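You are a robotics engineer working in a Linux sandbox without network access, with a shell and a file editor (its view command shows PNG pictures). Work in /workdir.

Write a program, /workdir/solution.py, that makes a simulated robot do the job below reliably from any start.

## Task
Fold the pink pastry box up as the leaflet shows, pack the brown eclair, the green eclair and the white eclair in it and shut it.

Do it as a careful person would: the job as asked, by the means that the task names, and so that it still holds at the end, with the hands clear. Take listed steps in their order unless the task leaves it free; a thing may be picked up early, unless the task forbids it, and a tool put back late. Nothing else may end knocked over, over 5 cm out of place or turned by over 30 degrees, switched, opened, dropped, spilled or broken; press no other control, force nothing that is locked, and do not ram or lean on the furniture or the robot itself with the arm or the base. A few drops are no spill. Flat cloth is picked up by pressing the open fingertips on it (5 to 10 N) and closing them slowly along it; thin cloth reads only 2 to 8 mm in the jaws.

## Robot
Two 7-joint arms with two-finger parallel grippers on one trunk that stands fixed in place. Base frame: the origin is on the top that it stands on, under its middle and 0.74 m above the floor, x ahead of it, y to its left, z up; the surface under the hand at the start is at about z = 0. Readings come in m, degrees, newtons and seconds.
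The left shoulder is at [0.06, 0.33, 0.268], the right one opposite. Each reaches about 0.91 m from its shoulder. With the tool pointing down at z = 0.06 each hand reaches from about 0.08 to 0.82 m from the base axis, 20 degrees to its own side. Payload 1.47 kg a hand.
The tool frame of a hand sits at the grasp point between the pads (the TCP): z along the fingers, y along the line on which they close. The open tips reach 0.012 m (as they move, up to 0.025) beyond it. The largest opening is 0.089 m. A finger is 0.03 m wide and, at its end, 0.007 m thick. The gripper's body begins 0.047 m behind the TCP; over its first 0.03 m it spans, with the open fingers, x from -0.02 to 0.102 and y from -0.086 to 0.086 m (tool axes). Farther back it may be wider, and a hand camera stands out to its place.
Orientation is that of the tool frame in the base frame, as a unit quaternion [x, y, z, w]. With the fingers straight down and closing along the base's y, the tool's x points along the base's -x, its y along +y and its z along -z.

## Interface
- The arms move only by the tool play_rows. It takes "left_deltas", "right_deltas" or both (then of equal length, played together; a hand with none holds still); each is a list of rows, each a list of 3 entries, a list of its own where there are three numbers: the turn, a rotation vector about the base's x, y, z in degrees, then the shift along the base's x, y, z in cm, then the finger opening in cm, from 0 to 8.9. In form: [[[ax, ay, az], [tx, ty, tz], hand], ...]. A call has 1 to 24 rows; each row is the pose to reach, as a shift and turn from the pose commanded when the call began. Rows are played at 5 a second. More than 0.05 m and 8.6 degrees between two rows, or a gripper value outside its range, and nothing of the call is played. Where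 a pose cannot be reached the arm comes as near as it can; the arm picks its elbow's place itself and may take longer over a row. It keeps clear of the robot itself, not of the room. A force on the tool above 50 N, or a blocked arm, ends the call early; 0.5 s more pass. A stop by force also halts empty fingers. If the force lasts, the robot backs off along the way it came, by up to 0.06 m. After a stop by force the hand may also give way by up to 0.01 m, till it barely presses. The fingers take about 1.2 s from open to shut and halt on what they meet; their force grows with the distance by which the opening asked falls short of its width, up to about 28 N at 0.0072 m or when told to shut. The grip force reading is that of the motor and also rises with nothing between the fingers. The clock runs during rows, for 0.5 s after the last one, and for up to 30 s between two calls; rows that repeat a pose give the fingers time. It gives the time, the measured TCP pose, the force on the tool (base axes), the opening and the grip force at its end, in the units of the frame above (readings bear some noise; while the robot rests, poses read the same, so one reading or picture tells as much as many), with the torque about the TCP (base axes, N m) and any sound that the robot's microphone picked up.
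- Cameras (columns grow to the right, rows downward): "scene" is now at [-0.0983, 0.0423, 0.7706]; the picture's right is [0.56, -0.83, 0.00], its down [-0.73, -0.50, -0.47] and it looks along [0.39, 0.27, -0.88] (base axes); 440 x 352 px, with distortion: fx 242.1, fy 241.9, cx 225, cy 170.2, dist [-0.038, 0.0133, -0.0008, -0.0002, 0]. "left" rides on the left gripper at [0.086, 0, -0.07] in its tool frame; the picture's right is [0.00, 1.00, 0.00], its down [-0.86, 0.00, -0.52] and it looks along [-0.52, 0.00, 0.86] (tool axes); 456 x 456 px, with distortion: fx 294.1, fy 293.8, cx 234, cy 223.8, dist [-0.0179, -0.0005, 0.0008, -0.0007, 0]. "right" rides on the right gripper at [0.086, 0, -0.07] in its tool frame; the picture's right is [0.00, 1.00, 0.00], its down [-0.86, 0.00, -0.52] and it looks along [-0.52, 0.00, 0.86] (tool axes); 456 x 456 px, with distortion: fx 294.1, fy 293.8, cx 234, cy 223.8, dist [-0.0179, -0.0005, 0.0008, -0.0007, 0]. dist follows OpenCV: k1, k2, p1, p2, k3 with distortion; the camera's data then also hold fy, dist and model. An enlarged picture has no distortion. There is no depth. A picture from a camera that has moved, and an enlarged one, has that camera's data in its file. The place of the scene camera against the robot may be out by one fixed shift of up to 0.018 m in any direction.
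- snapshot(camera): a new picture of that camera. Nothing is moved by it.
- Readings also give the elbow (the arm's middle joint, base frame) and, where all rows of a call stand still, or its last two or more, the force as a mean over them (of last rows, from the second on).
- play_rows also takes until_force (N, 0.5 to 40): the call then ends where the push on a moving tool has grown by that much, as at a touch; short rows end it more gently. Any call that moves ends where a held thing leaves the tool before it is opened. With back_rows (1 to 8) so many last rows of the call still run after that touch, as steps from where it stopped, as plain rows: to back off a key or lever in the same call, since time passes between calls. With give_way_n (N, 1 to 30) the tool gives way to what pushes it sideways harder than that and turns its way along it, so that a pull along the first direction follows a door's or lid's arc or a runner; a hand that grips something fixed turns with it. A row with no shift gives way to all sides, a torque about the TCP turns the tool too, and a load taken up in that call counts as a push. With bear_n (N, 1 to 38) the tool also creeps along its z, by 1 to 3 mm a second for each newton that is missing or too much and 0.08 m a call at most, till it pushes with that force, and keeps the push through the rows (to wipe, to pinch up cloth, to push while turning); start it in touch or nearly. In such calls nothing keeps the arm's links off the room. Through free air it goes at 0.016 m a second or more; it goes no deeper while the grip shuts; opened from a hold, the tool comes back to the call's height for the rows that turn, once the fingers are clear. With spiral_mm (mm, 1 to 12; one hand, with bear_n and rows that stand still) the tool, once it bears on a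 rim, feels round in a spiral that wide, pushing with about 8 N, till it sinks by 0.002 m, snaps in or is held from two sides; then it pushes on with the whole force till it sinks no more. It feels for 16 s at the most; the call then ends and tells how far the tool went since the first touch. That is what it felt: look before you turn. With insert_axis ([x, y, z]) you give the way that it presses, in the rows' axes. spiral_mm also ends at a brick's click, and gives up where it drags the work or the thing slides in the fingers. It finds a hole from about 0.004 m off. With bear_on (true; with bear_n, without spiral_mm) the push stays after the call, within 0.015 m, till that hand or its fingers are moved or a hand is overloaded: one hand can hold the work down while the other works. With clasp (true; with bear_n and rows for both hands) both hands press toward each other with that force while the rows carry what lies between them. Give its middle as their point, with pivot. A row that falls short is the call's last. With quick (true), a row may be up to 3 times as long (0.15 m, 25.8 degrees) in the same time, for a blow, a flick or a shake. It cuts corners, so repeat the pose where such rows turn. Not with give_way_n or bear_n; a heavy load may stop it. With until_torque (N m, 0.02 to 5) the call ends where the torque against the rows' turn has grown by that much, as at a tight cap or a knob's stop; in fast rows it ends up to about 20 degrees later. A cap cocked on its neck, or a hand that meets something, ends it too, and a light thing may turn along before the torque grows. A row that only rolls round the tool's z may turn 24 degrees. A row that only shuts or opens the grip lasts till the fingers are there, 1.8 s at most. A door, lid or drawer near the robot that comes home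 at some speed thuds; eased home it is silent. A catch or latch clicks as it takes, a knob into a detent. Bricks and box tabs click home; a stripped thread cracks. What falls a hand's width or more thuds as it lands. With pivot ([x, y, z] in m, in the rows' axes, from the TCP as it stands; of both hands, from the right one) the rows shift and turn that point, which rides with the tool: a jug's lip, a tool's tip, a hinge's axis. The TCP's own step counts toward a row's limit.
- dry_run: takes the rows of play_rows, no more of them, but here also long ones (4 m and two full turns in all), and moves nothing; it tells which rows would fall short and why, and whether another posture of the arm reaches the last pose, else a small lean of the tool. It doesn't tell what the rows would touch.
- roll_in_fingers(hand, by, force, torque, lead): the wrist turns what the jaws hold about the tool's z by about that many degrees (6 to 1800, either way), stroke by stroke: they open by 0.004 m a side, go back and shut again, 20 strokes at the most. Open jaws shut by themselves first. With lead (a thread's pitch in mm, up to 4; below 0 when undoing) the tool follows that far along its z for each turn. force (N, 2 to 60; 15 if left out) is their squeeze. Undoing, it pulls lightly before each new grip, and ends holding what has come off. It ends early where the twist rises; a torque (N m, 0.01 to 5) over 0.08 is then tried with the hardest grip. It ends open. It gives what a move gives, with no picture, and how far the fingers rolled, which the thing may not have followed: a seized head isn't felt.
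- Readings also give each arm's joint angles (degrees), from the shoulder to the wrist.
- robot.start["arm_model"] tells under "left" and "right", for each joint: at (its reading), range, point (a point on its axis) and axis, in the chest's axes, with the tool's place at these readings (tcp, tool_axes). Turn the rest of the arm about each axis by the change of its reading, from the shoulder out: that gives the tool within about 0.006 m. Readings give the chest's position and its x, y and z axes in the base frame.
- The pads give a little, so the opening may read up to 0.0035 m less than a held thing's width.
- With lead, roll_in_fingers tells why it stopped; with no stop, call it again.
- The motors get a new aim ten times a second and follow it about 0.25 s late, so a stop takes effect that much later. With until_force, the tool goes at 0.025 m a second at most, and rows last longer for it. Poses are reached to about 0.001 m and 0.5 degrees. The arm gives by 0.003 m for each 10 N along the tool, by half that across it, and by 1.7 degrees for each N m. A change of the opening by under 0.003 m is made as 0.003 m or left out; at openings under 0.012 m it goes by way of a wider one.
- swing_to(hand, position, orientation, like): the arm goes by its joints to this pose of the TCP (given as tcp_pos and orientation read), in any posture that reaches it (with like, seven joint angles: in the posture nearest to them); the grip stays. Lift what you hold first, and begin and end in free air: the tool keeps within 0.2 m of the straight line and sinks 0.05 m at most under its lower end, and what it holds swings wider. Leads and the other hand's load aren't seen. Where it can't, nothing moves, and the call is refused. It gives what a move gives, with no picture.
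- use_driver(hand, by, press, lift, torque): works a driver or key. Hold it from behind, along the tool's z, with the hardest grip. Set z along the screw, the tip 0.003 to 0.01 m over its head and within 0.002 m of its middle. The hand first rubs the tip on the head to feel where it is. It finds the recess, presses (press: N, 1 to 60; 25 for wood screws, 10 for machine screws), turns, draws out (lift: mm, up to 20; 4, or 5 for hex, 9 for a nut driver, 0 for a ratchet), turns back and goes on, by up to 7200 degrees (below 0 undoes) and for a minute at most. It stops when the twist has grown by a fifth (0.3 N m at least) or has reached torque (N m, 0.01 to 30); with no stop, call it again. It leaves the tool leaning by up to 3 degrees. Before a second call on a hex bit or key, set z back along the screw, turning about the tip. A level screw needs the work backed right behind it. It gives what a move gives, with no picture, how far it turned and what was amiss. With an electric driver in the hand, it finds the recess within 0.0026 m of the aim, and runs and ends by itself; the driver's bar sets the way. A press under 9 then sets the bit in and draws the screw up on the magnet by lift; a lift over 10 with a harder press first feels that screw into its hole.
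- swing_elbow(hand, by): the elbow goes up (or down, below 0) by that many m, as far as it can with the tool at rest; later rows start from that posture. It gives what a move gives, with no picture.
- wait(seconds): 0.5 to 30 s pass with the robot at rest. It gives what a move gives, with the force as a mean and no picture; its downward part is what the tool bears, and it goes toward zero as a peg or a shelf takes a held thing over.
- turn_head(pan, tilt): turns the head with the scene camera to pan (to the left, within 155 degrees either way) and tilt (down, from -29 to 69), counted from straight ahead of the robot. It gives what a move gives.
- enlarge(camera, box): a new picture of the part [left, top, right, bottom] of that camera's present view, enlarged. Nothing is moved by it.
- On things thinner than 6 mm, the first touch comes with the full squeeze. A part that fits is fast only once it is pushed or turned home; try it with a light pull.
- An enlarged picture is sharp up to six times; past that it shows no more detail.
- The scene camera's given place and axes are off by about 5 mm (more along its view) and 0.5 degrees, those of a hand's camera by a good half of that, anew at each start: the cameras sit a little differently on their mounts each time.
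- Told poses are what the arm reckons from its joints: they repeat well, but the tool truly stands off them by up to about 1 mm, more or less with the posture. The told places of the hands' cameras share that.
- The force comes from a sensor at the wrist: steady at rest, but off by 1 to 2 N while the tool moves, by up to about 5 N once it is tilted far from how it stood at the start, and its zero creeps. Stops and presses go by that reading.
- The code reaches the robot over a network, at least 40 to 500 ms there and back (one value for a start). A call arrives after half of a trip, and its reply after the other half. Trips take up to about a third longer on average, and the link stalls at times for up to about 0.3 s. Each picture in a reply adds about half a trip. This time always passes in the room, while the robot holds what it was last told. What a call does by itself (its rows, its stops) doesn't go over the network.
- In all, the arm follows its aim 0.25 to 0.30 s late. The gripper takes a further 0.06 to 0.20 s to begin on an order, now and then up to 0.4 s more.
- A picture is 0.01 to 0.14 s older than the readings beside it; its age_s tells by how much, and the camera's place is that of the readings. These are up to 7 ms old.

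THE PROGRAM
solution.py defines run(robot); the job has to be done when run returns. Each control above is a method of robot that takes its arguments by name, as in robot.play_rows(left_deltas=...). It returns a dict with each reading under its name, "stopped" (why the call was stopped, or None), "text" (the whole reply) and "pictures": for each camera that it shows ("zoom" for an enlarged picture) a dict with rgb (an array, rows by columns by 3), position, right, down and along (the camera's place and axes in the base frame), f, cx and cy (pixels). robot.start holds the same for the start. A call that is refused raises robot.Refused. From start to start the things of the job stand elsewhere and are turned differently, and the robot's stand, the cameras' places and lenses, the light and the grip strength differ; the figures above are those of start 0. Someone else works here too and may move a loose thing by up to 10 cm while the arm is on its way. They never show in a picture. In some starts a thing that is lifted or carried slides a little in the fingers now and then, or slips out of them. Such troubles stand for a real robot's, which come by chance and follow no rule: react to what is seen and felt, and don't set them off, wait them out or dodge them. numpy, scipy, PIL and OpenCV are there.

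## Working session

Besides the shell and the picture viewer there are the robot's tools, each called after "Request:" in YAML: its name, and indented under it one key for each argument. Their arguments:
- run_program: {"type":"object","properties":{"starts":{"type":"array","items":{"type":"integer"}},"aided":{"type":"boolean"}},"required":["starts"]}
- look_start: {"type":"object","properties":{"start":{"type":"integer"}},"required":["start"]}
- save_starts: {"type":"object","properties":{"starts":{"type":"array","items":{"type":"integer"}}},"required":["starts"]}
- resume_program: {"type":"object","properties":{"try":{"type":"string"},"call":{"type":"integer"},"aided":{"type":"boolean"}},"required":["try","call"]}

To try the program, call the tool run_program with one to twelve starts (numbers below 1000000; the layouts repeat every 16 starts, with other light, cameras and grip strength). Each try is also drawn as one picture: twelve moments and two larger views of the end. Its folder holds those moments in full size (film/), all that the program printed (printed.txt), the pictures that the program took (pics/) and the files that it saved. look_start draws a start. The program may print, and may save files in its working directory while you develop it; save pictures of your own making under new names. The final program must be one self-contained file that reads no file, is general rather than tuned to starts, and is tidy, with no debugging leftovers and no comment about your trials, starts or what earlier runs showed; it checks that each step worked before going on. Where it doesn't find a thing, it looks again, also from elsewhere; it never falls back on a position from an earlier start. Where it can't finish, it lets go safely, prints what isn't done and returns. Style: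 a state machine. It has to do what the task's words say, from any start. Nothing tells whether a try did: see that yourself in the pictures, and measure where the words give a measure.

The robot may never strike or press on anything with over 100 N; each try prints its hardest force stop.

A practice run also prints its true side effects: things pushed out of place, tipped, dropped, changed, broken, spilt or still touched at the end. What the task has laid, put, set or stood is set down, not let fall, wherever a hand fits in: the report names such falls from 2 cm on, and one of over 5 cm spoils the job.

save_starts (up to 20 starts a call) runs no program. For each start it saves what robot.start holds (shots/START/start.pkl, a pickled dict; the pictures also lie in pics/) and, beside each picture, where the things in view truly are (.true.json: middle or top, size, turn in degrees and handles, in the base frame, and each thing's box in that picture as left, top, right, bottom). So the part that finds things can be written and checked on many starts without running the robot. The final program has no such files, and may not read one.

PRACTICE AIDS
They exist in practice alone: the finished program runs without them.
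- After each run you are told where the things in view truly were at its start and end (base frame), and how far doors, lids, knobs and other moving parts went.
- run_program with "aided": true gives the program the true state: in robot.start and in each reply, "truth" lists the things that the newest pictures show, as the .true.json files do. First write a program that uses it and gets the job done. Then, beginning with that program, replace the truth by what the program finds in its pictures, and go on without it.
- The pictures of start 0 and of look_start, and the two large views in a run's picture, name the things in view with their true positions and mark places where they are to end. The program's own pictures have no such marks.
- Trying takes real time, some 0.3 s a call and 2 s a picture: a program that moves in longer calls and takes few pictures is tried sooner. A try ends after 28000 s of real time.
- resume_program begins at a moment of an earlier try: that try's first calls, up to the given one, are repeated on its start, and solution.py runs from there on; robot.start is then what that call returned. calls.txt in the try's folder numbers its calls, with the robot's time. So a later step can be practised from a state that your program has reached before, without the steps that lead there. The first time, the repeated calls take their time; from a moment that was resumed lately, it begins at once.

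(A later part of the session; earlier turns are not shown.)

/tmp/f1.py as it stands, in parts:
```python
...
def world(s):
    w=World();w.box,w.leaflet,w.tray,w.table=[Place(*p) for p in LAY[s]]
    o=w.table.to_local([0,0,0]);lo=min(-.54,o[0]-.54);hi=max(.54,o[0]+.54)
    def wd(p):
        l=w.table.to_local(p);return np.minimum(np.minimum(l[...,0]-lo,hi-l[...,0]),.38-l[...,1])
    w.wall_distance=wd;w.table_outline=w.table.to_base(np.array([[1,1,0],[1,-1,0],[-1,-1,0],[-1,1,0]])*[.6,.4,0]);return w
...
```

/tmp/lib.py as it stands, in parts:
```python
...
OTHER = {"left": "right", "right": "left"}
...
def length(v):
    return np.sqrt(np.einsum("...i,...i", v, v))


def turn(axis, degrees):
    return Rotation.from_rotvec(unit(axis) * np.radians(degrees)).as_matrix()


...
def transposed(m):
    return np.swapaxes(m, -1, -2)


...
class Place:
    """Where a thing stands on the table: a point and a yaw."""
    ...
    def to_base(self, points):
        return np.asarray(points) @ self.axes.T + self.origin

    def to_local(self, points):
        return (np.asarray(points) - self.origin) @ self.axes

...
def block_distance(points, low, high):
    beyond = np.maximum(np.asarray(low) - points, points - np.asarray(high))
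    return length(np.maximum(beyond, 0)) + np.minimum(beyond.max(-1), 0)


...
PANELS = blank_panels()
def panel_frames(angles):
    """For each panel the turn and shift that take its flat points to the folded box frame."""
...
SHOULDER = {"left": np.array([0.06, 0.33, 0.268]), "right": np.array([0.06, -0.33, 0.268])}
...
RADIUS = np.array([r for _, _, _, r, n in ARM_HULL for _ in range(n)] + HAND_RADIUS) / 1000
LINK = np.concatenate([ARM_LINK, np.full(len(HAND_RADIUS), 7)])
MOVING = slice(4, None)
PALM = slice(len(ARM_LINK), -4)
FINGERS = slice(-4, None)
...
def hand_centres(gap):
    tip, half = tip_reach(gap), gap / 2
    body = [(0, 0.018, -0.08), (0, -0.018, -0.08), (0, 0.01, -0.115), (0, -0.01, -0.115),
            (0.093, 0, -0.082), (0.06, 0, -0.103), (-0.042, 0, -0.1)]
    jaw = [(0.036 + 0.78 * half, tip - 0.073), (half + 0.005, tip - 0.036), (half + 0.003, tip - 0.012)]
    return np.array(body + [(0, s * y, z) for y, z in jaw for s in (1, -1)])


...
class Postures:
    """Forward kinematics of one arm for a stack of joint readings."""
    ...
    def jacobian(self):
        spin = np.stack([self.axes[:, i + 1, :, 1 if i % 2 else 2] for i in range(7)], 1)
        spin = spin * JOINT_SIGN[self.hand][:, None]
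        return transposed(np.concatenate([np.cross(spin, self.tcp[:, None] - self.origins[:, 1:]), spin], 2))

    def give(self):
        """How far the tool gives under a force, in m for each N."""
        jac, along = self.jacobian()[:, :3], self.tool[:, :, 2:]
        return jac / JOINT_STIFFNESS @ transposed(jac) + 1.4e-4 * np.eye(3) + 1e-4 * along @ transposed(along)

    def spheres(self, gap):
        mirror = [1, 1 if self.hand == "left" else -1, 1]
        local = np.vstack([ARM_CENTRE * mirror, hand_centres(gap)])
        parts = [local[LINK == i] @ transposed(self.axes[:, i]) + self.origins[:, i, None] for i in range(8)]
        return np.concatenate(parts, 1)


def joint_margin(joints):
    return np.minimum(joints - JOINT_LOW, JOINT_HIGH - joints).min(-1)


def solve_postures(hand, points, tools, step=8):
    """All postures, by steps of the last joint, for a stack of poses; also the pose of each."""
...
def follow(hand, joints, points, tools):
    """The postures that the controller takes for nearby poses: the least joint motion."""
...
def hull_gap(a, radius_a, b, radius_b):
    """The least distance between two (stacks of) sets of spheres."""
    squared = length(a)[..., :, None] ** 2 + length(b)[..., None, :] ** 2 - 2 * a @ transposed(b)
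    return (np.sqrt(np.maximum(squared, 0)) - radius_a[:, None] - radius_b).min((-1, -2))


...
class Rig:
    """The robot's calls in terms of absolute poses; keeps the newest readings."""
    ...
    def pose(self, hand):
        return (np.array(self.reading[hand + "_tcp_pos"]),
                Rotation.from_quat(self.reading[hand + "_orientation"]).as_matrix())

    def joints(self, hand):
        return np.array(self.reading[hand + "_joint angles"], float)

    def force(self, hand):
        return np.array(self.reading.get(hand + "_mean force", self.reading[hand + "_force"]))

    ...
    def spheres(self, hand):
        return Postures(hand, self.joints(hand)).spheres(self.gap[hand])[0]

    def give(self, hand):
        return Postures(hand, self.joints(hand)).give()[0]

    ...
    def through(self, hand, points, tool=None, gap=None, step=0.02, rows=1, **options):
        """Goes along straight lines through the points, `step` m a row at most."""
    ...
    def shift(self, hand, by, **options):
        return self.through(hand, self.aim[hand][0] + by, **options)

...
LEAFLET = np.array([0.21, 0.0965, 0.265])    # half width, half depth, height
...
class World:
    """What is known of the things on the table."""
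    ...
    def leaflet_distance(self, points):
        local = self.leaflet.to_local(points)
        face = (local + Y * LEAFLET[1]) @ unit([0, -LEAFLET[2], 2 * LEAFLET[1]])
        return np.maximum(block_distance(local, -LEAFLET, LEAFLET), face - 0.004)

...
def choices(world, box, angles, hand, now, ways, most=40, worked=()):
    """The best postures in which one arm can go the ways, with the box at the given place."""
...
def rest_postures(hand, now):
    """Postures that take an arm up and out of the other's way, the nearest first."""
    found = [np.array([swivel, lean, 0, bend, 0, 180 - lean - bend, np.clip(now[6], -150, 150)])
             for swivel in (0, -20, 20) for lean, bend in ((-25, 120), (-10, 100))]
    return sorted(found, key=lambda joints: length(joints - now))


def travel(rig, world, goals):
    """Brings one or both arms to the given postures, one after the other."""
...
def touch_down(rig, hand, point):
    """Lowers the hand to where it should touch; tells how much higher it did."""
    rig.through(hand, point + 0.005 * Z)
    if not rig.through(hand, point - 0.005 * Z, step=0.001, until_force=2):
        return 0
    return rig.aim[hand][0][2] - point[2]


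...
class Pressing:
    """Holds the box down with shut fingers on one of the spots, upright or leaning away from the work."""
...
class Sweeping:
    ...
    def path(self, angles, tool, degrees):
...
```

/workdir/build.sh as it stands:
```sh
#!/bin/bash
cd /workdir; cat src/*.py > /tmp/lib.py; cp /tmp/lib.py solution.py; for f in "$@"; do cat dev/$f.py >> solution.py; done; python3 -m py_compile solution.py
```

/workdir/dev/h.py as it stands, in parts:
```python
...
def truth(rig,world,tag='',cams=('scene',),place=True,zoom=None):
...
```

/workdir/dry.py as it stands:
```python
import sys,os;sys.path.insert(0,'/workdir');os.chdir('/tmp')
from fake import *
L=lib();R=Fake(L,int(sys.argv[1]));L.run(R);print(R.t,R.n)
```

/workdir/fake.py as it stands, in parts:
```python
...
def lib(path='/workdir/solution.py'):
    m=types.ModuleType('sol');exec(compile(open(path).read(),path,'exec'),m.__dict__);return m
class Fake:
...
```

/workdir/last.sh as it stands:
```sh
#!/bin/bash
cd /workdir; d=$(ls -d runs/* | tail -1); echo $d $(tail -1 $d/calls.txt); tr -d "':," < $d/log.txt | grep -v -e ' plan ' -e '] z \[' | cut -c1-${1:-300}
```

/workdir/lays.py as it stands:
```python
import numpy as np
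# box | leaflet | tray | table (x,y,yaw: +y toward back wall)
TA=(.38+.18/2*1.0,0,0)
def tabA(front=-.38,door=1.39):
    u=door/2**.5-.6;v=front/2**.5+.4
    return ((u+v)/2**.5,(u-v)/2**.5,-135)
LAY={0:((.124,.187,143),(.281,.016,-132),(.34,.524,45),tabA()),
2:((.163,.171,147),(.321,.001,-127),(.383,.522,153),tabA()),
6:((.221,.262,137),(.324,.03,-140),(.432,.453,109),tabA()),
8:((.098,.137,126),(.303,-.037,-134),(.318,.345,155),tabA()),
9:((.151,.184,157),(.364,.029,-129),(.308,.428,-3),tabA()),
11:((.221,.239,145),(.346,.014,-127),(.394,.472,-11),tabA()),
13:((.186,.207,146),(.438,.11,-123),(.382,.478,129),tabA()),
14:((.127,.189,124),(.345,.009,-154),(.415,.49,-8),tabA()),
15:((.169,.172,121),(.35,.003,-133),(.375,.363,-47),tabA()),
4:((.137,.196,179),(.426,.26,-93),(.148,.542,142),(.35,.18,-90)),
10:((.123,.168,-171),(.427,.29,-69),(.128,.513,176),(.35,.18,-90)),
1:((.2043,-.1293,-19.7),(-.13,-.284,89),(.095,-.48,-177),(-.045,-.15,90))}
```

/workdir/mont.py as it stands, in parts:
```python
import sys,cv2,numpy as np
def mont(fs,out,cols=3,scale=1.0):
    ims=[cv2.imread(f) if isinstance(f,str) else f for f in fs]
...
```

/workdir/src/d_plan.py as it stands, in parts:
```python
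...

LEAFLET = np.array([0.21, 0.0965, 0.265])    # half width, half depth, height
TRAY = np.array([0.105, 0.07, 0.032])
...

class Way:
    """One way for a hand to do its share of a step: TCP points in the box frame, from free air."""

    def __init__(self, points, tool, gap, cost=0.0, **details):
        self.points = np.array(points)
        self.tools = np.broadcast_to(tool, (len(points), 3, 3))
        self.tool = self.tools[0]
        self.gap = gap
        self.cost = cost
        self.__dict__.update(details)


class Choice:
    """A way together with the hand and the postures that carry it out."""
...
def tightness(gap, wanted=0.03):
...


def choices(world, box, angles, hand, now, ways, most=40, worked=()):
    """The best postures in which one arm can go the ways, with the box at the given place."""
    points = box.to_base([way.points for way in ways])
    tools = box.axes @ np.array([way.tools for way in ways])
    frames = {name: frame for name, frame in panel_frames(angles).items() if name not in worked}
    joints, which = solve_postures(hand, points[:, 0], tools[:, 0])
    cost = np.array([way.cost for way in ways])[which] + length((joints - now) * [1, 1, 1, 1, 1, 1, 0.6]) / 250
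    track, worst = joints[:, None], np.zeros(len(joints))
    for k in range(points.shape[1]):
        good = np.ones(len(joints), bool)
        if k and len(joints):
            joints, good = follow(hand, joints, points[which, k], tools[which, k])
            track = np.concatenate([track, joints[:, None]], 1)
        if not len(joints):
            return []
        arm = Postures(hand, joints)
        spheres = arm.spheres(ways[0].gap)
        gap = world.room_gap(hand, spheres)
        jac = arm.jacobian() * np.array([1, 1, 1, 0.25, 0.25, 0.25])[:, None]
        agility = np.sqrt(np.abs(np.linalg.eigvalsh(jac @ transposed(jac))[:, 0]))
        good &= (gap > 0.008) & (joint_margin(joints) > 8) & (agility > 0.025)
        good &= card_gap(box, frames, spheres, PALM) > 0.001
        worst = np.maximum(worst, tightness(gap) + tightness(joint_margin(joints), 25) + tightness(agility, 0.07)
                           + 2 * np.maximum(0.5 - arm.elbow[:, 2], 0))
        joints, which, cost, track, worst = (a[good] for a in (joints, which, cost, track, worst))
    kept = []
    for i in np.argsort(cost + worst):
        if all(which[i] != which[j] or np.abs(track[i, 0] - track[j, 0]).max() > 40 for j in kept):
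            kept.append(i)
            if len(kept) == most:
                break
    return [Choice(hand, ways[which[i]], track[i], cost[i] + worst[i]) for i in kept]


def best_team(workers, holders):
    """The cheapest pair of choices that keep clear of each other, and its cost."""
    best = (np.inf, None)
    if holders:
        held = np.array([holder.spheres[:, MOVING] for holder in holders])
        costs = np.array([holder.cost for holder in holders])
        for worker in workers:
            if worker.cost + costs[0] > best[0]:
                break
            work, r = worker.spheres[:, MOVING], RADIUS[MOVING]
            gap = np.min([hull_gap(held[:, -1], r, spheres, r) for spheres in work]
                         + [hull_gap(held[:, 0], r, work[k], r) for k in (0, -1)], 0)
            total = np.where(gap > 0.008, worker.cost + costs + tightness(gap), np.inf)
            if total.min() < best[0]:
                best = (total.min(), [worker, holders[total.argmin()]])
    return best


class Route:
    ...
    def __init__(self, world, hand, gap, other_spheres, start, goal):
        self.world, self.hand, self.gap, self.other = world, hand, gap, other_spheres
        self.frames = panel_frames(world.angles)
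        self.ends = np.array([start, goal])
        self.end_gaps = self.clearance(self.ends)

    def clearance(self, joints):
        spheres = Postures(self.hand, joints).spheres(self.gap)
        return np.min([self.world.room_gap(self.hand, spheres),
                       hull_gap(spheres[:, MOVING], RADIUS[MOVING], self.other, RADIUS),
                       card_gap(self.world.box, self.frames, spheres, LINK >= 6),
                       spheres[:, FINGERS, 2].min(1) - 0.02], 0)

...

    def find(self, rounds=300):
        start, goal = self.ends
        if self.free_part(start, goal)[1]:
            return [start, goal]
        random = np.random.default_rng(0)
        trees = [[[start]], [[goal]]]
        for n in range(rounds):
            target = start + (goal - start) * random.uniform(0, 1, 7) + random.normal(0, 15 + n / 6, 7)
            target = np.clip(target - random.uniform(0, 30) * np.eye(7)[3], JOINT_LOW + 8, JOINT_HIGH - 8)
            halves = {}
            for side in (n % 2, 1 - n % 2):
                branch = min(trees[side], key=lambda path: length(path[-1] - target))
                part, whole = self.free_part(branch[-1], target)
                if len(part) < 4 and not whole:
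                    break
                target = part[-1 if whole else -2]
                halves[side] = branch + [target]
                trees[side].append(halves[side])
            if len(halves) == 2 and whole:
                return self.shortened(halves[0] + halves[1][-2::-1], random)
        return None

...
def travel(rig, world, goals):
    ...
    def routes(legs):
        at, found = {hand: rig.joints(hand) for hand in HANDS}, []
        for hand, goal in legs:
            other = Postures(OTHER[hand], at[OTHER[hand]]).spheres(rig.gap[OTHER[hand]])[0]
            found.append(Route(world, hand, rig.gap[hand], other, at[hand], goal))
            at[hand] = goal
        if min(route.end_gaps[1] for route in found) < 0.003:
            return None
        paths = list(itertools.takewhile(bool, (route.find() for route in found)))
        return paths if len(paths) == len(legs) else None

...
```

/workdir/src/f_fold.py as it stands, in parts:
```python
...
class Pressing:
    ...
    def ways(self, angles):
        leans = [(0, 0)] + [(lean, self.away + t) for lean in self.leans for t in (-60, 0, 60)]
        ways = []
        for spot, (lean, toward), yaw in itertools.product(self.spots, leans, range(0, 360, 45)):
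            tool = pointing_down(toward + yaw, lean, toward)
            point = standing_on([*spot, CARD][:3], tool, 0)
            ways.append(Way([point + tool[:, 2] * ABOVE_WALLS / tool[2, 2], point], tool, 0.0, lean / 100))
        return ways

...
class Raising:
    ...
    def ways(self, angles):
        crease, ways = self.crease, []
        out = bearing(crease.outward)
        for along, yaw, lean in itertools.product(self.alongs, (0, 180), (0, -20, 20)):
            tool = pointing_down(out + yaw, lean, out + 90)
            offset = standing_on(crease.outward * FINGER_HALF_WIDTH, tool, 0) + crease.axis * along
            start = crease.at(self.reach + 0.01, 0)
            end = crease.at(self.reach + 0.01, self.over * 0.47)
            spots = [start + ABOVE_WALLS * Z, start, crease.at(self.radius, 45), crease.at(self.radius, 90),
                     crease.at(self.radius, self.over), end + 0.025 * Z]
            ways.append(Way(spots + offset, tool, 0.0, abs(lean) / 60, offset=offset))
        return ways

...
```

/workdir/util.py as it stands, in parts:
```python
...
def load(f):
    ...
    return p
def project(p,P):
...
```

View /workdir/view/f1.png

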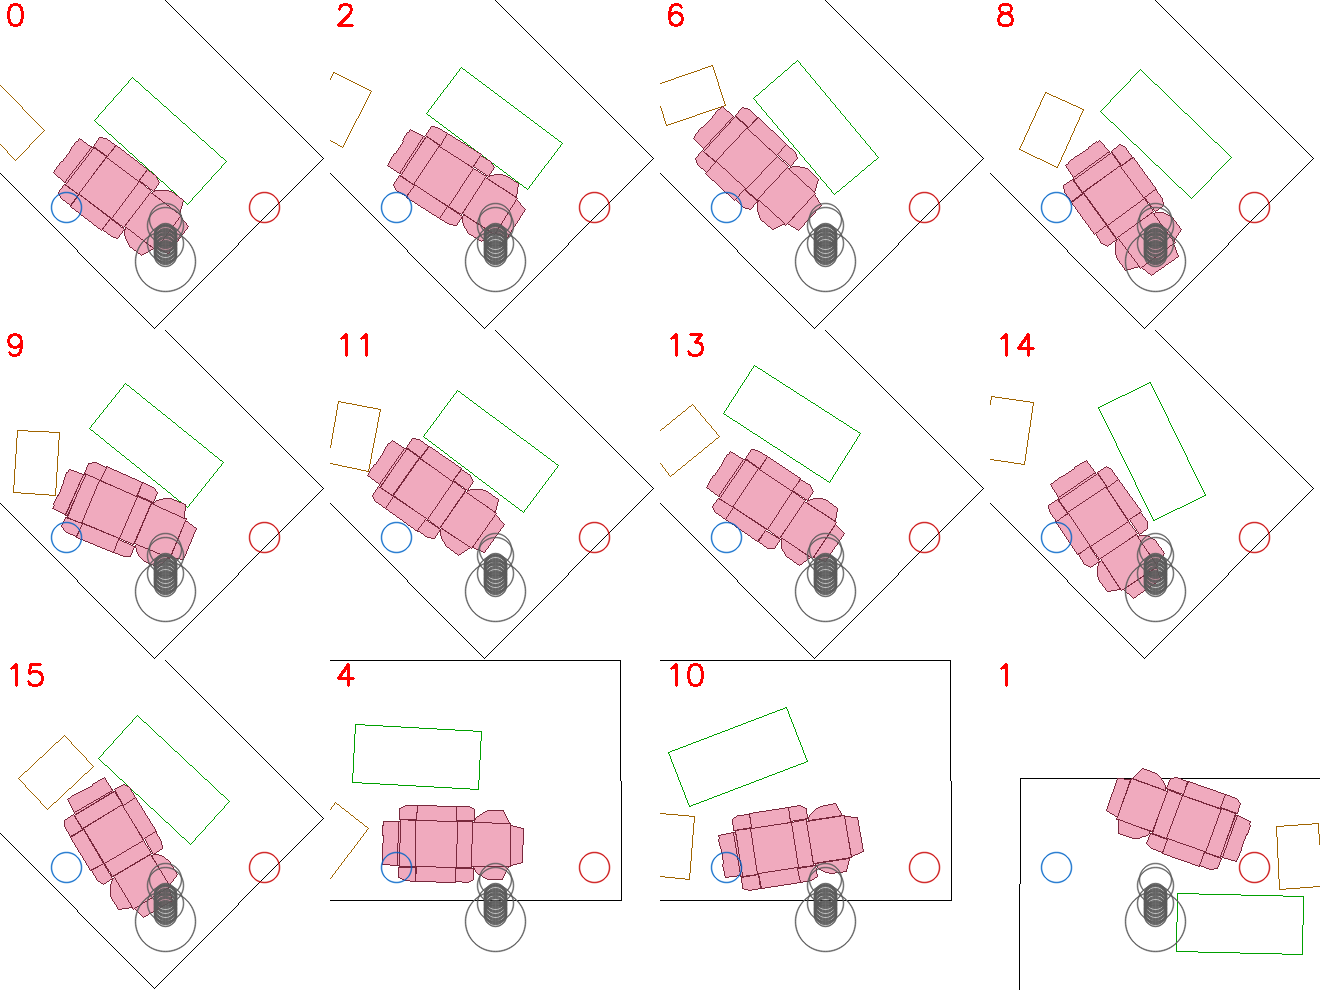

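```bash
cd /workdir && cp lays.py dev/l.py && cat >> dev/l.py <<'E'
def lay_world(robot):
    b=[t for t in robot.start.get('truth',[]) if t['name']=='pink pastry box']
    s=min(LAY,key=lambda s:length(np.array(LAY[s][0][:2])-b[0]['centre'][:2])) if b else int(__import__('sys').argv[1])%16
    w=World();w.box,w.leaflet,w.tray,w.table=[Place(*p) for p in LAY[s]]
    o=w.table.to_local([0,0,0]);lo=min(-.54,o[0]-.54);hi=max(.54,o[0]+.54)
    def wd(p):
        l=w.table.to_local(p);return np.minimum(np.minimum(l[...,0]-lo,hi-l[...,0]),.38-l[...,1])
    w.wall_distance=wd;return w
E
cat > dev/u1.py <<'E'
def main(robot):
    rig=Rig(robot);w=lay_world(robot);rig.w=w;truth(rig,w,'start')
    h='left';P=Pressing([(-.02,.02)],0,6,(20,))
    ways=P.ways({})
    for y in ways: y.points=np.vstack([y.points,y.points[-1]+[0,-.05,0],y.points[-1]]);y.tools=np.array([y.tool]*4)
    c=choices(w,w.box,{},h,rig.joints(h),ways)[0];log(c.joints[0])
    travel(rig,w,{'right':rest_postures('right',rig.joints('right'))[0]});go(rig,w,[c])
    touch_down(rig,h,w.box.to_base(c.way.points[-1]));z=rig.aim[h][0][2]+.0005;d=w.box.axes@-Y
    for F,stp,s in ((5,.004,1),(5,.02,-1),(12,.02,1),(2.5,.02,-1),(12,.004,1),(25,.02,-1)):
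        p=rig.aim[h][0]*[1,1,0]+Z*z-rig.give(h)[2,2]*Z*F
        rig.through(h,p,rows=2);f=rig.force(h);b=w.box;q=rig.pose(h)[0]
        rig.through(h,p+d*.04*s,step=stp);f2=rig.force(h)
        truth(rig,w,'drag',('scene',h));log(F,stp,f,f2,'hand',(rig.pose(h)[0]-q)@d,'box',b.to_local(w.box.origin))
    rig.shift(h,.05*Z)
E
./build.sh h l u1 && python3 dry.py 0 && python3 dry.py 4 && tail -3 /tmp/log.txt
```

```text
0 1
35.353091549005725 37
12 0.004 [0 0 0] [0 0 0] hand 0.03999999908534943 box [0. 0. 0.]
drag t 34.1 137 196 179 {} FL 0 0 0 FR 0 0 0
25 0.02 [0 0 0] [0 0 0] hand -0.03999960718830243 box [0. 0. 0.]
```

Request:
run_program:
  starts: [4]
  aided: true

```text
start 4: the program ran to its end; ended at 16 s after 8 calls; force stops 1, the hardest at 50 N; side effects: eclairs leaflet is still touched; picture: runs/056_start4/film.png
truly, at the start (base frame, m): pink pastry box middle [0.137, 0.196, 0.002], turned 179.0 degrees; eclair middle [0.2, 0.502, 0.017], turned 139.0 degrees; pink pastry box inside top [0.136, 0.195, 0.003], turned 179.0 degrees; eclair middle [0.148, 0.542, 0.017], turned 142.0 degrees; eclair middle [0.096, 0.583, 0.017], turned 145.0 degrees; door lever middle [-0.161, 0.886, 0.281], turned to -0.0 degrees (shut 0.0, open 40.0); leaflet middle [0.426, 0.26, 0.133], turned -93.0 degrees; eclair tray middle [0.148, 0.542, 0.005], turned 142.0 degrees; pink pastry box left back ear middle [0.237, 0.1, 0.002], turned to 0.0 degrees (shut 90.0, open 0.0); pink pastry box left lid wing middle [0.224, 0.007, 0.002], turned to 0.0 degrees (shut 90.0, open 0.0); pink pastry box left side middle [0.239, 0.194, 0.002], turned to -0.0 degrees (shut 90.0, open 0.0); pink pastry box back wall middle [0.135, 0.101, 0.002], turned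 to -0.0 degrees (shut 90.0, open 0.0); pink pastry box lid middle [0.133, 0.012, 0.002], turned to 0.0 degrees (shut 90.0, open 0.0); pink pastry box left front ear middle [0.24, 0.289, 0.002], turned to -0.0 degrees (shut 90.0, open 0.0); pink pastry box lid flap middle [0.131, -0.073, 0.002], turned to 0.0 degrees (shut 90.0, open 0.0)
truly, at the end (base frame, m): pink pastry box middle [0.134, 0.196, 0.002], turned 177.0 degrees; eclair middle [0.2, 0.502, 0.017], turned 139.0 degrees; pink pastry box inside top [0.134, 0.194, 0.003], turned 177.0 degrees; eclair middle [0.148, 0.542, 0.017], turned 142.0 degrees; eclair middle [0.096, 0.583, 0.017], turned 145.0 degrees; leaflet middle [0.288, -0.137, 0.133], turned -120.0 degrees; pink pastry box left back ear middle [0.231, 0.097, 0.002], turned to 0.0 degrees (shut 90.0, open 0.0); pink pastry box left lid wing middle [0.216, 0.005, 0.002], turned to 0.0 degrees (shut 90.0, open 0.0); pink pastry box left side middle [0.236, 0.191, 0.002], turned to 0.0 degrees (shut 90.0, open 0.0); pink pastry box lid middle [0.125, 0.012, 0.002], turned to -0.0 degrees (shut 90.0, open 0.0); pink pastry box back wall middle [0.129, 0.101, 0.002], turned to 0.0 degrees (shut 90.0, open 0.0); pink pastry box left front ear middle [0.24, 0.286, 0.002], turned to 0.0 degrees (shut 90.0, open 0.0); pink pastry box lid flap middle [0.121, -0.073, 0.002], turned to 0.0 degrees (shut 90.0, open 0.0)
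truly, parts that move: door lever turns from 0 (shut) to 40 (open) degrees: -0 at the start, -0 to -0 on the way, -0 at the end; pink pastry box left back ear turns from 90 (shut) to 0 (open) degrees: 0 at the start, 0 to 0 on the way, 0 at the end; pink pastry box left lid wing turns from 90 (shut) to 0 (open) degrees: 0 at the start, 0 to 0 on the way, 0 at the end; pink pastry box left side turns from 90 (shut) to 0 (open) degrees: -0 at the start, -0 to -0 on the way, 0 at the end; pink pastry box back wall turns from 90 (shut) to 0 (open) degrees: -0 at the start, -0 to -0 on the way, 0 at the end; pink pastry box lid turns from 90 (shut) to 0 (open) degrees: 0 at the start, 0 to 0 on the way, -0 at the end; pink pastry box left front ear turns from 90 (shut) to 0 (open) degrees: -0 at the start, -0 to -0 on the way, 0 at the end; pink pastry box lid flap turns from 90 (shut) to 0 (open) degrees: 0 at the start, 0 to 0 on the way, 0 at the end
```

```bash
cd /workdir && ./last.sh
```

```text
runs/056_start4 8 15.9 s swing_to
start t 0.0 137 196 178.9 {} FL 0 0 0 FR 0 0 0
[ 156.6875   46.3808  -98.1124  145.2676 -147.0499  -56.8586   44.    ]
  NOTE stops so far  1 the hardest at 50 N
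  NOTE stopped (left hand)  the force on the tool passed its limit at 50 N (the readings are from after the stop); the commanded pose is now the measured one
TROUBLE stopped (left hand) the force on the tool passed its limit at 50 N (the readings are from after the stop); the commanded pose is now the measured one [main1149 go1038 travel599 swing380 _logged992 call334]
```

```bash
cd /workdir && cat runs/056_start4/calls.txt | cut -c1-200; ls runs/056_start4/film; python3 mont.py view/m.png 4 0.6 $(ls runs/056_start4/film/*.png | head -12); cat > /tmp/x.py <<'E'
import sys,os;sys.path.insert(0,'/workdir');os.chdir('/tmp')
from fake import *
L=lib();R=Fake(L,4);o=R.swing_to
def sw(hand,like,**k): print(hand,R.q[hand].round(),np.round(like),np.round(k['position'],2));return o(hand,like,**k)
R.swing_to=sw;L.run(R)
E
python3 /tmp/x.py 4
```

```text
1 0.3 s snapshot
2 3.1 s swing_to
3 5.5 s play_rows
4 7.8 s swing_to
5 10.4 s swing_to
6 12.1 s swing_to
7 13.8 s swing_to
8 15.9 s swing_to
00_0s.png
01_0s.png
02_0s.png
03_0s.png
04_0s.png
05_6s.png
06_6s.png
07_12s.png
08_12s.png
09_12s.png
10_16s.png
11_16s.png
right [  46.    6.    5.   91.   -0.   83. -129.] [  20.  -10.    0.  100.    0.   90. -129.] [ 0.45 -0.19  0.4 ]
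left [-88. -15.  -1. 125.  -0.  69.  91.] [-59. -15.  -8. 135. -20.  59.  92.] [0.17 0.72 0.22]
left [-59. -15.  -8. 135. -20.  59.  92.] [-30. -15. -15. 145. -40.  48.  93.] [0.28 0.66 0.17]
left [-30. -15. -15. 145. -40.  48.  93.] [ -3. -16. -22. 144. -59.  32.  81.] [0.46 0.57 0.22]
left [ -3. -16. -22. 144. -59.  32.  81.] [ 23. -18. -30. 142. -79.  16.  69.] [0.56 0.37 0.27]
left [ 23. -18. -30. 142. -79.  16.  69.] [ 73.  -8. -49. 139. -98. -21.  56.] [ 0.41 -0.    0.24]
left [ 73.  -8. -49. 139. -98. -21.  56.] [ 115.   19.  -74.  142. -123.  -39.   50.] [0.21 0.03 0.07]
left [ 115.   19.  -74.  142. -123.  -39.   50.] [ 157.   46.  -98.  145. -147.  -57.   44.] [0.15 0.15 0.11]
```

View /workdir/view/m.png

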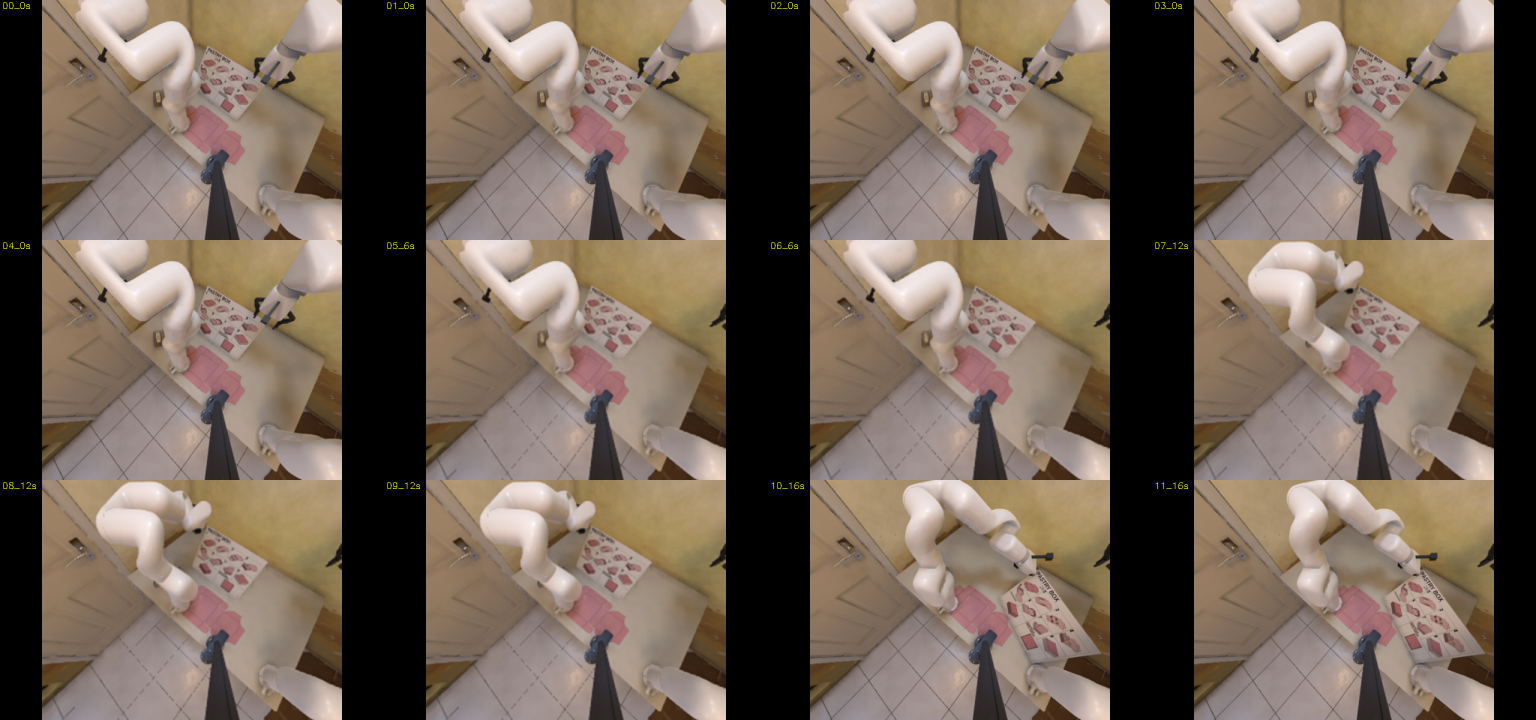

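```bash
cd /workdir && cat > /tmp/x.py <<'E'
import sys;sys.path.insert(0,'/tmp');sys.path.insert(0,'/workdir')
from f1 import *
from util import project
w=world(4)
Q=np.vstack([np.linspace([-3,-16,-22,144,-59,32,81],[23,-18,-30,142,-79,16,69],5),np.linspace([23,-18,-30,142,-79,16,69],[73,-8,-49,139,-98,-21,56],9)])
A=Postures('left',Q);S=A.spheres(0);d=w.leaflet_distance(S)-RADIUS
for i in range(len(Q)): print((d[i].min()*1e3).round(),LINK[d[i].argmin()],w.leaflet.to_local(A.tcp[i]).round(3),w.leaflet.to_local(S[i,d[i].argmin()]).round(3),A.tool[i,:,2].round(2))
ims=[]
for s,k in ((4,2),(1,0),(0,2)):
    D=pickle.load(open(f'/workdir/runs/055_start{s}/survey.pkl','rb'));w=world(s)
    p={a:(np.array(v) if isinstance(v,list) else v) for a,v in D['head'][k].items()};im=p['rgb'][:,:,::-1].copy()
    uv,_=project(p,w.leaflet.to_base(np.array([[1,1,1],[1,-1,0],[-1,-1,0],[-1,1,1],[1,1,1],[1,1,0],[-1,1,0]])*LEAFLET));cv2.polylines(im,[uv.astype(np.int32)],False,(0,200,0));ims.append(im)
cv2.imwrite('/workdir/view/m.png',np.hstack(ims))
E
python3 /tmp/x.py
```

```text
36.0 7 [-0.309  0.018  0.219] [-0.256  0.013  0.282] [ 0.29  0.54 -0.79]
8.0 7 [-0.271  0.055  0.234] [-0.223  0.064  0.269] [ 0.42  0.51 -0.75]
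-8.0 7 [-0.227  0.087  0.248] [-0.217  0.084  0.256] [ 0.54  0.44 -0.72]
-8.0 7 [-0.177  0.111  0.261] [-0.177  0.101  0.269] [ 0.64  0.36 -0.68]
12.0 7 [-0.123  0.127  0.273] [-0.125  0.118  0.281] [ 0.72  0.25 -0.65]
12.0 7 [-0.123  0.127  0.273] [-0.125  0.118  0.281] [ 0.72  0.25 -0.65]
14.0 7 [-0.069  0.136  0.27 ] [-0.026  0.102  0.295] [ 0.76  0.12 -0.64]
10.0 7 [-0.015  0.137  0.267] [0.022 0.096 0.292] [ 0.77 -0.   -0.64]
6.0 7 [0.039 0.13  0.263] [0.069 0.084 0.288] [ 0.76 -0.13 -0.64]
-6.0 7 [0.092 0.116 0.259] [0.094 0.106 0.266] [ 0.73 -0.26 -0.63]
-15.0 7 [0.141 0.096 0.256] [0.133 0.09  0.264] [ 0.68 -0.37 -0.63]
-17.0 7 [0.188 0.069 0.252] [0.191 0.079 0.244] [ 0.6  -0.48 -0.63]
9.0 7 [0.229 0.036 0.248] [0.234 0.045 0.241] [ 0.51 -0.57 -0.64]
47.0 7 [ 0.266 -0.001  0.244] [0.272 0.007 0.237] [ 0.41 -0.65 -0.64]
```

View /workdir/view/m.png

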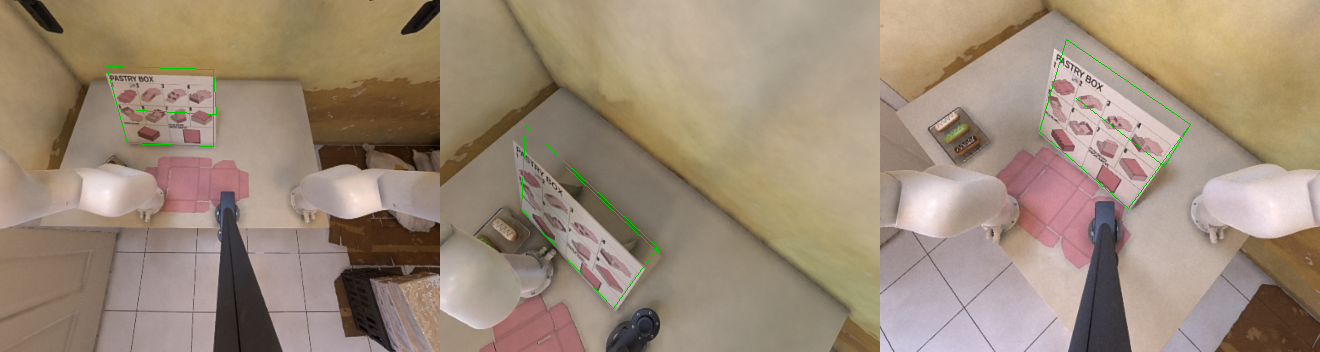

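```bash
cd /workdir && python3 - <<'E'
import re
s=open('src/d_plan.py').read()
a=s.index('LEAFLET = ');b=s.index('class Way:')
s=s[:a]+'''TABLE = np.array([0.6, 0.4, 1.0])             # half length and half depth; +y is its back
LEAFLET = np.array([0.21, 0.0965, 0.265])     # half width, half depth, height
LEAFLET_SLOPE = 60
TRAY = np.array([0.105, 0.07, 0.032])
OWN_ROOM = 0.54                               # the robot's stand needs this much to either side
POST = np.array([[0, 0, 0.02], [0.02, 0, 0.07], [-0.06, 0, 0.05]]
                + [[-0.03 - 0.07 * t, 0, 0.11 + 0.66 * t] for t in np.linspace(0, 1, 17)] + [[-0.12, 0, 0.8]])
POST_RADIUS = np.array([0.062, 0.055, 0.06] + [0.038] * 17 + [0.1])


def pillar_distance(points, hand):
    foot = SHOULDER[hand] * [1, 1, 0]
    return np.minimum(block_distance(points, foot, SHOULDER[hand]) - 0.06,
                      block_distance(points, foot - 0.08 * X, foot + 0.03 * Z) - 0.025)


class World:
    """What is known of the things on the table."""

    def __init__(self):
        self.box = self.leaflet = self.tray = self.table = None
        self.angles = dict.fromkeys(PANELS, 0.0)

    def leaflet_distance(self, points):
        local = self.leaflet.to_local(points)
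        face = (local + Y * LEAFLET[1]) @ turn(X, LEAFLET_SLOPE)[:, 2]
        return np.maximum(block_distance(local, -LEAFLET, LEAFLET), face - 0.002)

    def tray_distance(self, points):
        return block_distance(self.tray.to_local(points), -TRAY, TRAY)

    def wall_distance(self, points):
        """Only the side that the leaflet faces is taken to be open."""
        x, y, _ = np.moveaxis(self.table.to_local(points), -1, 0)
        own, end = self.table.to_local(0 * X)[0], TABLE[0] - 0.05
        return np.min([x - min(-end, own - OWN_ROOM), max(end, own + OWN_ROOM) - x, TABLE[1] - 0.015 - y], 0)

    def table_margin(self, points):
        return -block_distance(self.table.to_local(points), -TABLE, TABLE)

    def thing_gaps(self, hand, centres, radius):
        """Clearances of stacks of spheres from the leaflet, the tray, the walls and the stand."""
        distances = (self.leaflet_distance(centres), self.tray_distance(centres), self.wall_distance(centres),
                     pillar_distance(centres, OTHER[hand]))
        return [(distance - radius).min(-1) for distance in distances] + [hull_gap(centres, radius, POST, POST_RADIUS)]

    def room_gaps(self, hand, spheres):
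        """Clearances of an arm from itself and from all but the box and the other arm."""
        def between(a, b):
            return hull_gap(spheres[:, a], RADIUS[a], spheres[:, b], RADIUS[b])

        return self.thing_gaps(hand, spheres[:, MOVING], RADIUS[MOVING]) + [
            (spheres[:, 4:-4, 2] - RADIUS[4:-4]).min(1), between(LINK <= 2, LINK >= 5),
            between((LINK == 3) | (LINK == 4), LINK == 7)]


def card_gap(frames, centres, radius):
    """Clearance of stacks of spheres, given in the box frame, from the panels."""
    return np.min([(block_distance((centres - shift) @ axes, PANELS[name].low, PANELS[name].high) - radius).min(-1)
                   for name, (axes, shift) in frames.items()], 0)


'''+s[b:]
s=s.replace('''    def __init__(self, points, tool, gap, cost=0.0, **details):
''','''    def __init__(self, points, tool, gap, cost=0.0, footing=0 * X, **details):
''').replace('''        self.cost = cost
        self.__dict__''','''        self.cost = cost
        self.footing = footing    # a point that needs the table under it
        self.__dict__''')
a=s.index('def choices(');b=s.index('def best_team')
s=s[:a]+'''def choices(world, box, angles, hand, now, ways, most=40, worked=()):
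    """The best postures in which one arm can go the ways, with the box at the given place."""
    points = box.to_base([way.points for way in ways])
    tools = box.axes @ np.array([way.tools for way in ways])
    hull = points[:, :, None] + hand_centres(ways[0].gap) @ transposed(tools)
    frames = {name: frame for name, frame in panel_frames(angles).items() if name not in worked}
    free = np.nonzero((np.min(world.thing_gaps(hand, hull, RADIUS[LINK == 7]), (0, 2)) > LEAST_GAP)
                      & (card_gap(frames, box.to_local(hull[:, :, :-4]), RADIUS[PALM]).min(1) > 0.001)
                      & (world.table_margin(box.to_base([way.footing for way in ways])) > 0.015))[0]
    joints, which = solve_postures(hand, points[free, 0], tools[free, 0])
    which = free[which]
    cost = np.array([way.cost for way in ways])[which] + length((joints - now) * [1, 1, 1, 1, 1, 1, 0.6]) / 250
    track, worst = joints[:, None], np.zeros(len(joints))
    for k in range(points.shape[1]):
        if not len(joints):
            return []
        good = np.ones(len(joints), bool)
        if k:
            joints, good = follow(hand, joints, points[which, k], tools[which, k])
            track = np.concatenate([track, joints[:, None]], 1)
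        arm = Postures(hand, joints)
        gap = np.min(world.room_gaps(hand, arm.spheres(ways[0].gap)), 0)
        jac = arm.jacobian() * np.array([1, 1, 1, 0.25, 0.25, 0.25])[:, None]
        agility = np.sqrt(np.abs(np.linalg.eigvalsh(jac @ transposed(jac))[:, 0]))
        good &= (gap > LEAST_GAP) & (joint_margin(joints) > 8) & (agility > 0.025)
        worst = np.maximum(worst, tightness(gap) + tightness(joint_margin(joints), 25) + tightness(agility, 0.07)
                           + 2 * np.maximum(0.5 - arm.elbow[:, 2], 0))
        joints, which, cost, track, worst = (a[good] for a in (joints, which, cost, track, worst))
    kept, left = [], np.argsort(cost + worst)
    while len(left) and len(kept) < most:
        i = left[0]
        kept.append(Choice(hand, ways[which[i]], track[i], cost[i] + worst[i]))
        left = left[(which[left] != which[i]) | (np.abs(track[left, 0] - track[i, 0]).max(1) > 40)]
    return kept


'''+s[b:]
s=s.replace('OWN_ROOM = 0.54 ','LEAST_GAP = 0.008\nOWN_ROOM = 0.54 ').replace('np.where(gap > 0.008,','np.where(gap > LEAST_GAP,')
a=s.index('    def clearance(self');b=s.index('    def find(self')
s=s[:a]+'''    def clearances(self, joints):
        spheres = Postures(self.hand, joints).spheres(self.gap)
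        return np.stack(self.world.room_gaps(self.hand, spheres) + [
            card_gap(self.frames, self.world.box.to_local(spheres[:, LINK >= 6]), RADIUS[LINK >= 6]),
            spheres[:, FINGERS, 2].min(1) - 0.02, hull_gap(spheres[:, MOVING], RADIUS[MOVING], self.other, RADIUS)], 1)

    def free_part(self, a, b):
        """The postures from a toward b up to the first tight one, and whether that is all."""
        joints = np.linspace(a, b, int(np.abs(b - a).max() / 2.5) + 2)
        away = np.abs(joints[:, None] - self.ends).max(-1, keepdims=True)
        wanted = np.minimum((self.end_gaps - 0.003 + away * 0.0003).min(1), 0.03)
        tight = np.nonzero((self.clearances(joints) < wanted).any(1))[0]
        return (joints[:tight[0]], False) if len(tight) else (joints, True)

'''+s[b:]
s=s.replace('self.end_gaps = self.clearance(','self.end_gaps = self.clearances(').replace('route.end_gaps[1] for','route.end_gaps[1, -1] for')
open('src/d_plan.py','w').write(s)
s=open('src/f_fold.py').read()
s=s.replace("point], tool, 0.0, lean / 100))","point], tool, 0.0, lean / 100, point))").replace("abs(lean) / 60, offset=offset)","abs(lean) / 60, start + offset, offset=offset)")
open('src/f_fold.py','w').write(s)
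for f in ('dev/l.py','/tmp/f1.py'):
    s=open(f).read();s=re.sub(r"    o=w.table.*\n    def wd.*\n.*\n    w.wall_distance=wd;","    ",s);open(f,'w').write(s)
E
./build.sh h l u1 && python3 dry.py 4 && grep -c . /tmp/log.txt;grep TROU /tmp/log.txt
```

```text
34.65309154900572 36
14
```

Request:
run_program:
  starts: [4]
  aided: true

```text
start 4: the program ran to its end; ended at 55 s after 37 calls; force stops 0; side effects: none; picture: runs/057_start4/film.png
truly, at the start (base frame, m): pink pastry box middle [0.137, 0.196, 0.002], turned 179.0 degrees; eclair middle [0.2, 0.502, 0.017], turned 139.0 degrees; pink pastry box inside top [0.136, 0.195, 0.003], turned 179.0 degrees; eclair middle [0.148, 0.542, 0.017], turned 142.0 degrees; eclair middle [0.096, 0.583, 0.017], turned 145.0 degrees; door lever middle [-0.161, 0.886, 0.281], turned to -0.0 degrees (shut 0.0, open 40.0); leaflet middle [0.426, 0.26, 0.133], turned -93.0 degrees; eclair tray middle [0.148, 0.542, 0.005], turned 142.0 degrees; pink pastry box left back ear middle [0.237, 0.1, 0.002], turned to 0.0 degrees (shut 90.0, open 0.0); pink pastry box left lid wing middle [0.224, 0.007, 0.002], turned to 0.0 degrees (shut 90.0, open 0.0); pink pastry box left side middle [0.239, 0.194, 0.002], turned to -0.0 degrees (shut 90.0, open 0.0); pink pastry box back wall middle [0.135, 0.101, 0.002], turned to -0.0 degrees (shut 90.0, open 0.0); pink pastry box lid middle [0.133, 0.012, 0.002], turned to 0.0 degrees (shut 90.0, open 0.0); pink pastry box left front ear middle [0.24, 0.289, 0.002], turned to -0.0 degrees (shut 90.0, open 0.0); pink pastry box lid flap middle [0.131, -0.073, 0.002], turned to 0.0 degrees (shut 90.0, open 0.0)
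truly, at the end (base frame, m): pink pastry box middle [0.138, 0.226, 0.002], turned 177.0 degrees; pink pastry box inside top [0.138, 0.224, 0.003], turned 177.0 degrees; pink pastry box back wall middle [0.133, 0.131, 0.002], turned to 0.0 degrees (shut 90.0, open 0.0); pink pastry box left back ear middle [0.235, 0.126, 0.002], turned to 0.2 degrees (shut 90.0, open 0.0); pink pastry box left side middle [0.24, 0.22, 0.002], turned to 0.4 degrees (shut 90.0, open 0.0); pink pastry box right side middle [0.036, 0.231, 0.002], turned to 0.3 degrees (shut 90.0, open 0.0); pink pastry box lid middle [0.129, 0.041, 0.002], turned to -0.0 degrees (shut 90.0, open 0.0); pink pastry box front wall middle [0.142, 0.32, 0.002], turned to 0.2 degrees (shut 90.0, open 0.0); pink pastry box left lid wing middle [0.22, 0.034, 0.002], turned to 0.0 degrees (shut 90.0, open 0.0); pink pastry box left front ear middle [0.244, 0.315, 0.002], turned to 0.4 degrees (shut 90.0, open 0.0); pink pastry box wall top middle [0.144, 0.349, 0.002], turned to 0.0 degrees (shut 90.0, open 0.0); pink pastry box right lid wing middle [0.038, 0.043, 0.002], turned to 0.1 degrees (shut 90.0, open 0.0); pink pastry box inner wall middle [0.145, 0.377, 0.002], turned to 0.1 degrees (shut 90.0, open 0.0); pink pastry box lid flap middle [0.125, -0.043, 0.002], turned to 0.0 degrees (shut 90.0, open 0.0); leaflet middle [0.426, 0.26, 0.133], turned -93.0 degrees; eclair tray middle [0.148, 0.551, 0.005], turned 145.0 degrees
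truly, parts that move: door lever turns from 0 (shut) to 40 (open) degrees: -0 at the start, -0 to -0 on the way, -0 at the end; pink pastry box left back ear turns from 90 (shut) to 0 (open) degrees: 0 at the start, 0 to 0.2 on the way, 0.2 at the end; pink pastry box left lid wing turns from 90 (shut) to 0 (open) degrees: 0 at the start, 0 to 0 on the way, 0 at the end; pink pastry box left side turns from 90 (shut) to 0 (open) degrees: -0 at the start, -0 to 0.4 on the way, 0.4 at the end; pink pastry box back wall turns from 90 (shut) to 0 (open) degrees: -0 at the start, -0 to 0.1 on the way, 0 at the end; pink pastry box lid turns from 90 (shut) to 0 (open) degrees: 0 at the start, -0.1 to 0 on the way, -0 at the end; pink pastry box left front ear turns from 90 (shut) to 0 (open) degrees: -0 at the start, -0 to 0.4 on the way, 0.4 at the end; pink pastry box lid flap turns from 90 (shut) to 0 (open) degrees: 0 at the start, 0 to 0 on the way, 0 at the end
```

```bash
cd /workdir && ./last.sh
```

```text
runs/057_start4 37 54.6 s play_rows
start t 0.0 137 196 178.9 {} FL 0 0 0 FR 0 0 0
[ 156.6875   46.3808  -98.1124  145.2676 -147.0499  -56.8586   44.    ]
drag t 29.7 137 221 179.5 {} FL 1 -1 3 FR 0 0 0
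5 0.004 [0.2 0.3 2.7] [ 0.6 -1.3  3.4] hand 0.03880244153508969 box [ 0.0004 -0.0248  0.    ]
drag t 33.8 136 202 179.2 {} FL 0 1 4 FR 0 0 0
5 0.02 [ 0.4 -1.4  3.6] [0.  1.3 3.8] hand -0.038908190614075674 box [0.0003 0.0192 0.    ]
drag t 38.1 137 230 179.3 {} FL 0 -3 7 FR 0 0 0
12 0.02 [-0.1  1.7  7.4] [ 0.4 -2.9  6.8] hand 0.038304456466116237 box [-0.0006 -0.0285  0.    ]
drag t 42.2 137 228 179.2 {} FL 0 0 1 FR 0 0 0
2.5 0.02 [-0.2 -1.3  2.1] [-0.4  0.3  1.4] hand -0.04000798731063626 box [0.0001 0.0024 0.    ]
drag t 47.9 138 255 178.3 {} FL 0 -4 6 FR 0 0 0
12 0.004 [-0.1  0.3  6.2] [-0.1 -3.5  6.1] hand 0.03801027947362563 box [-0.0008 -0.0271  0.    ]
drag t 52.0 137 227 177.2 {} FL -1 7 18 FR 0 0 0
25 0.02 [ 0.  -2.9 17.3] [-1.4  7.  18. ] hand -0.03453399659267285 box [0.     0.0285 0.    ]
```

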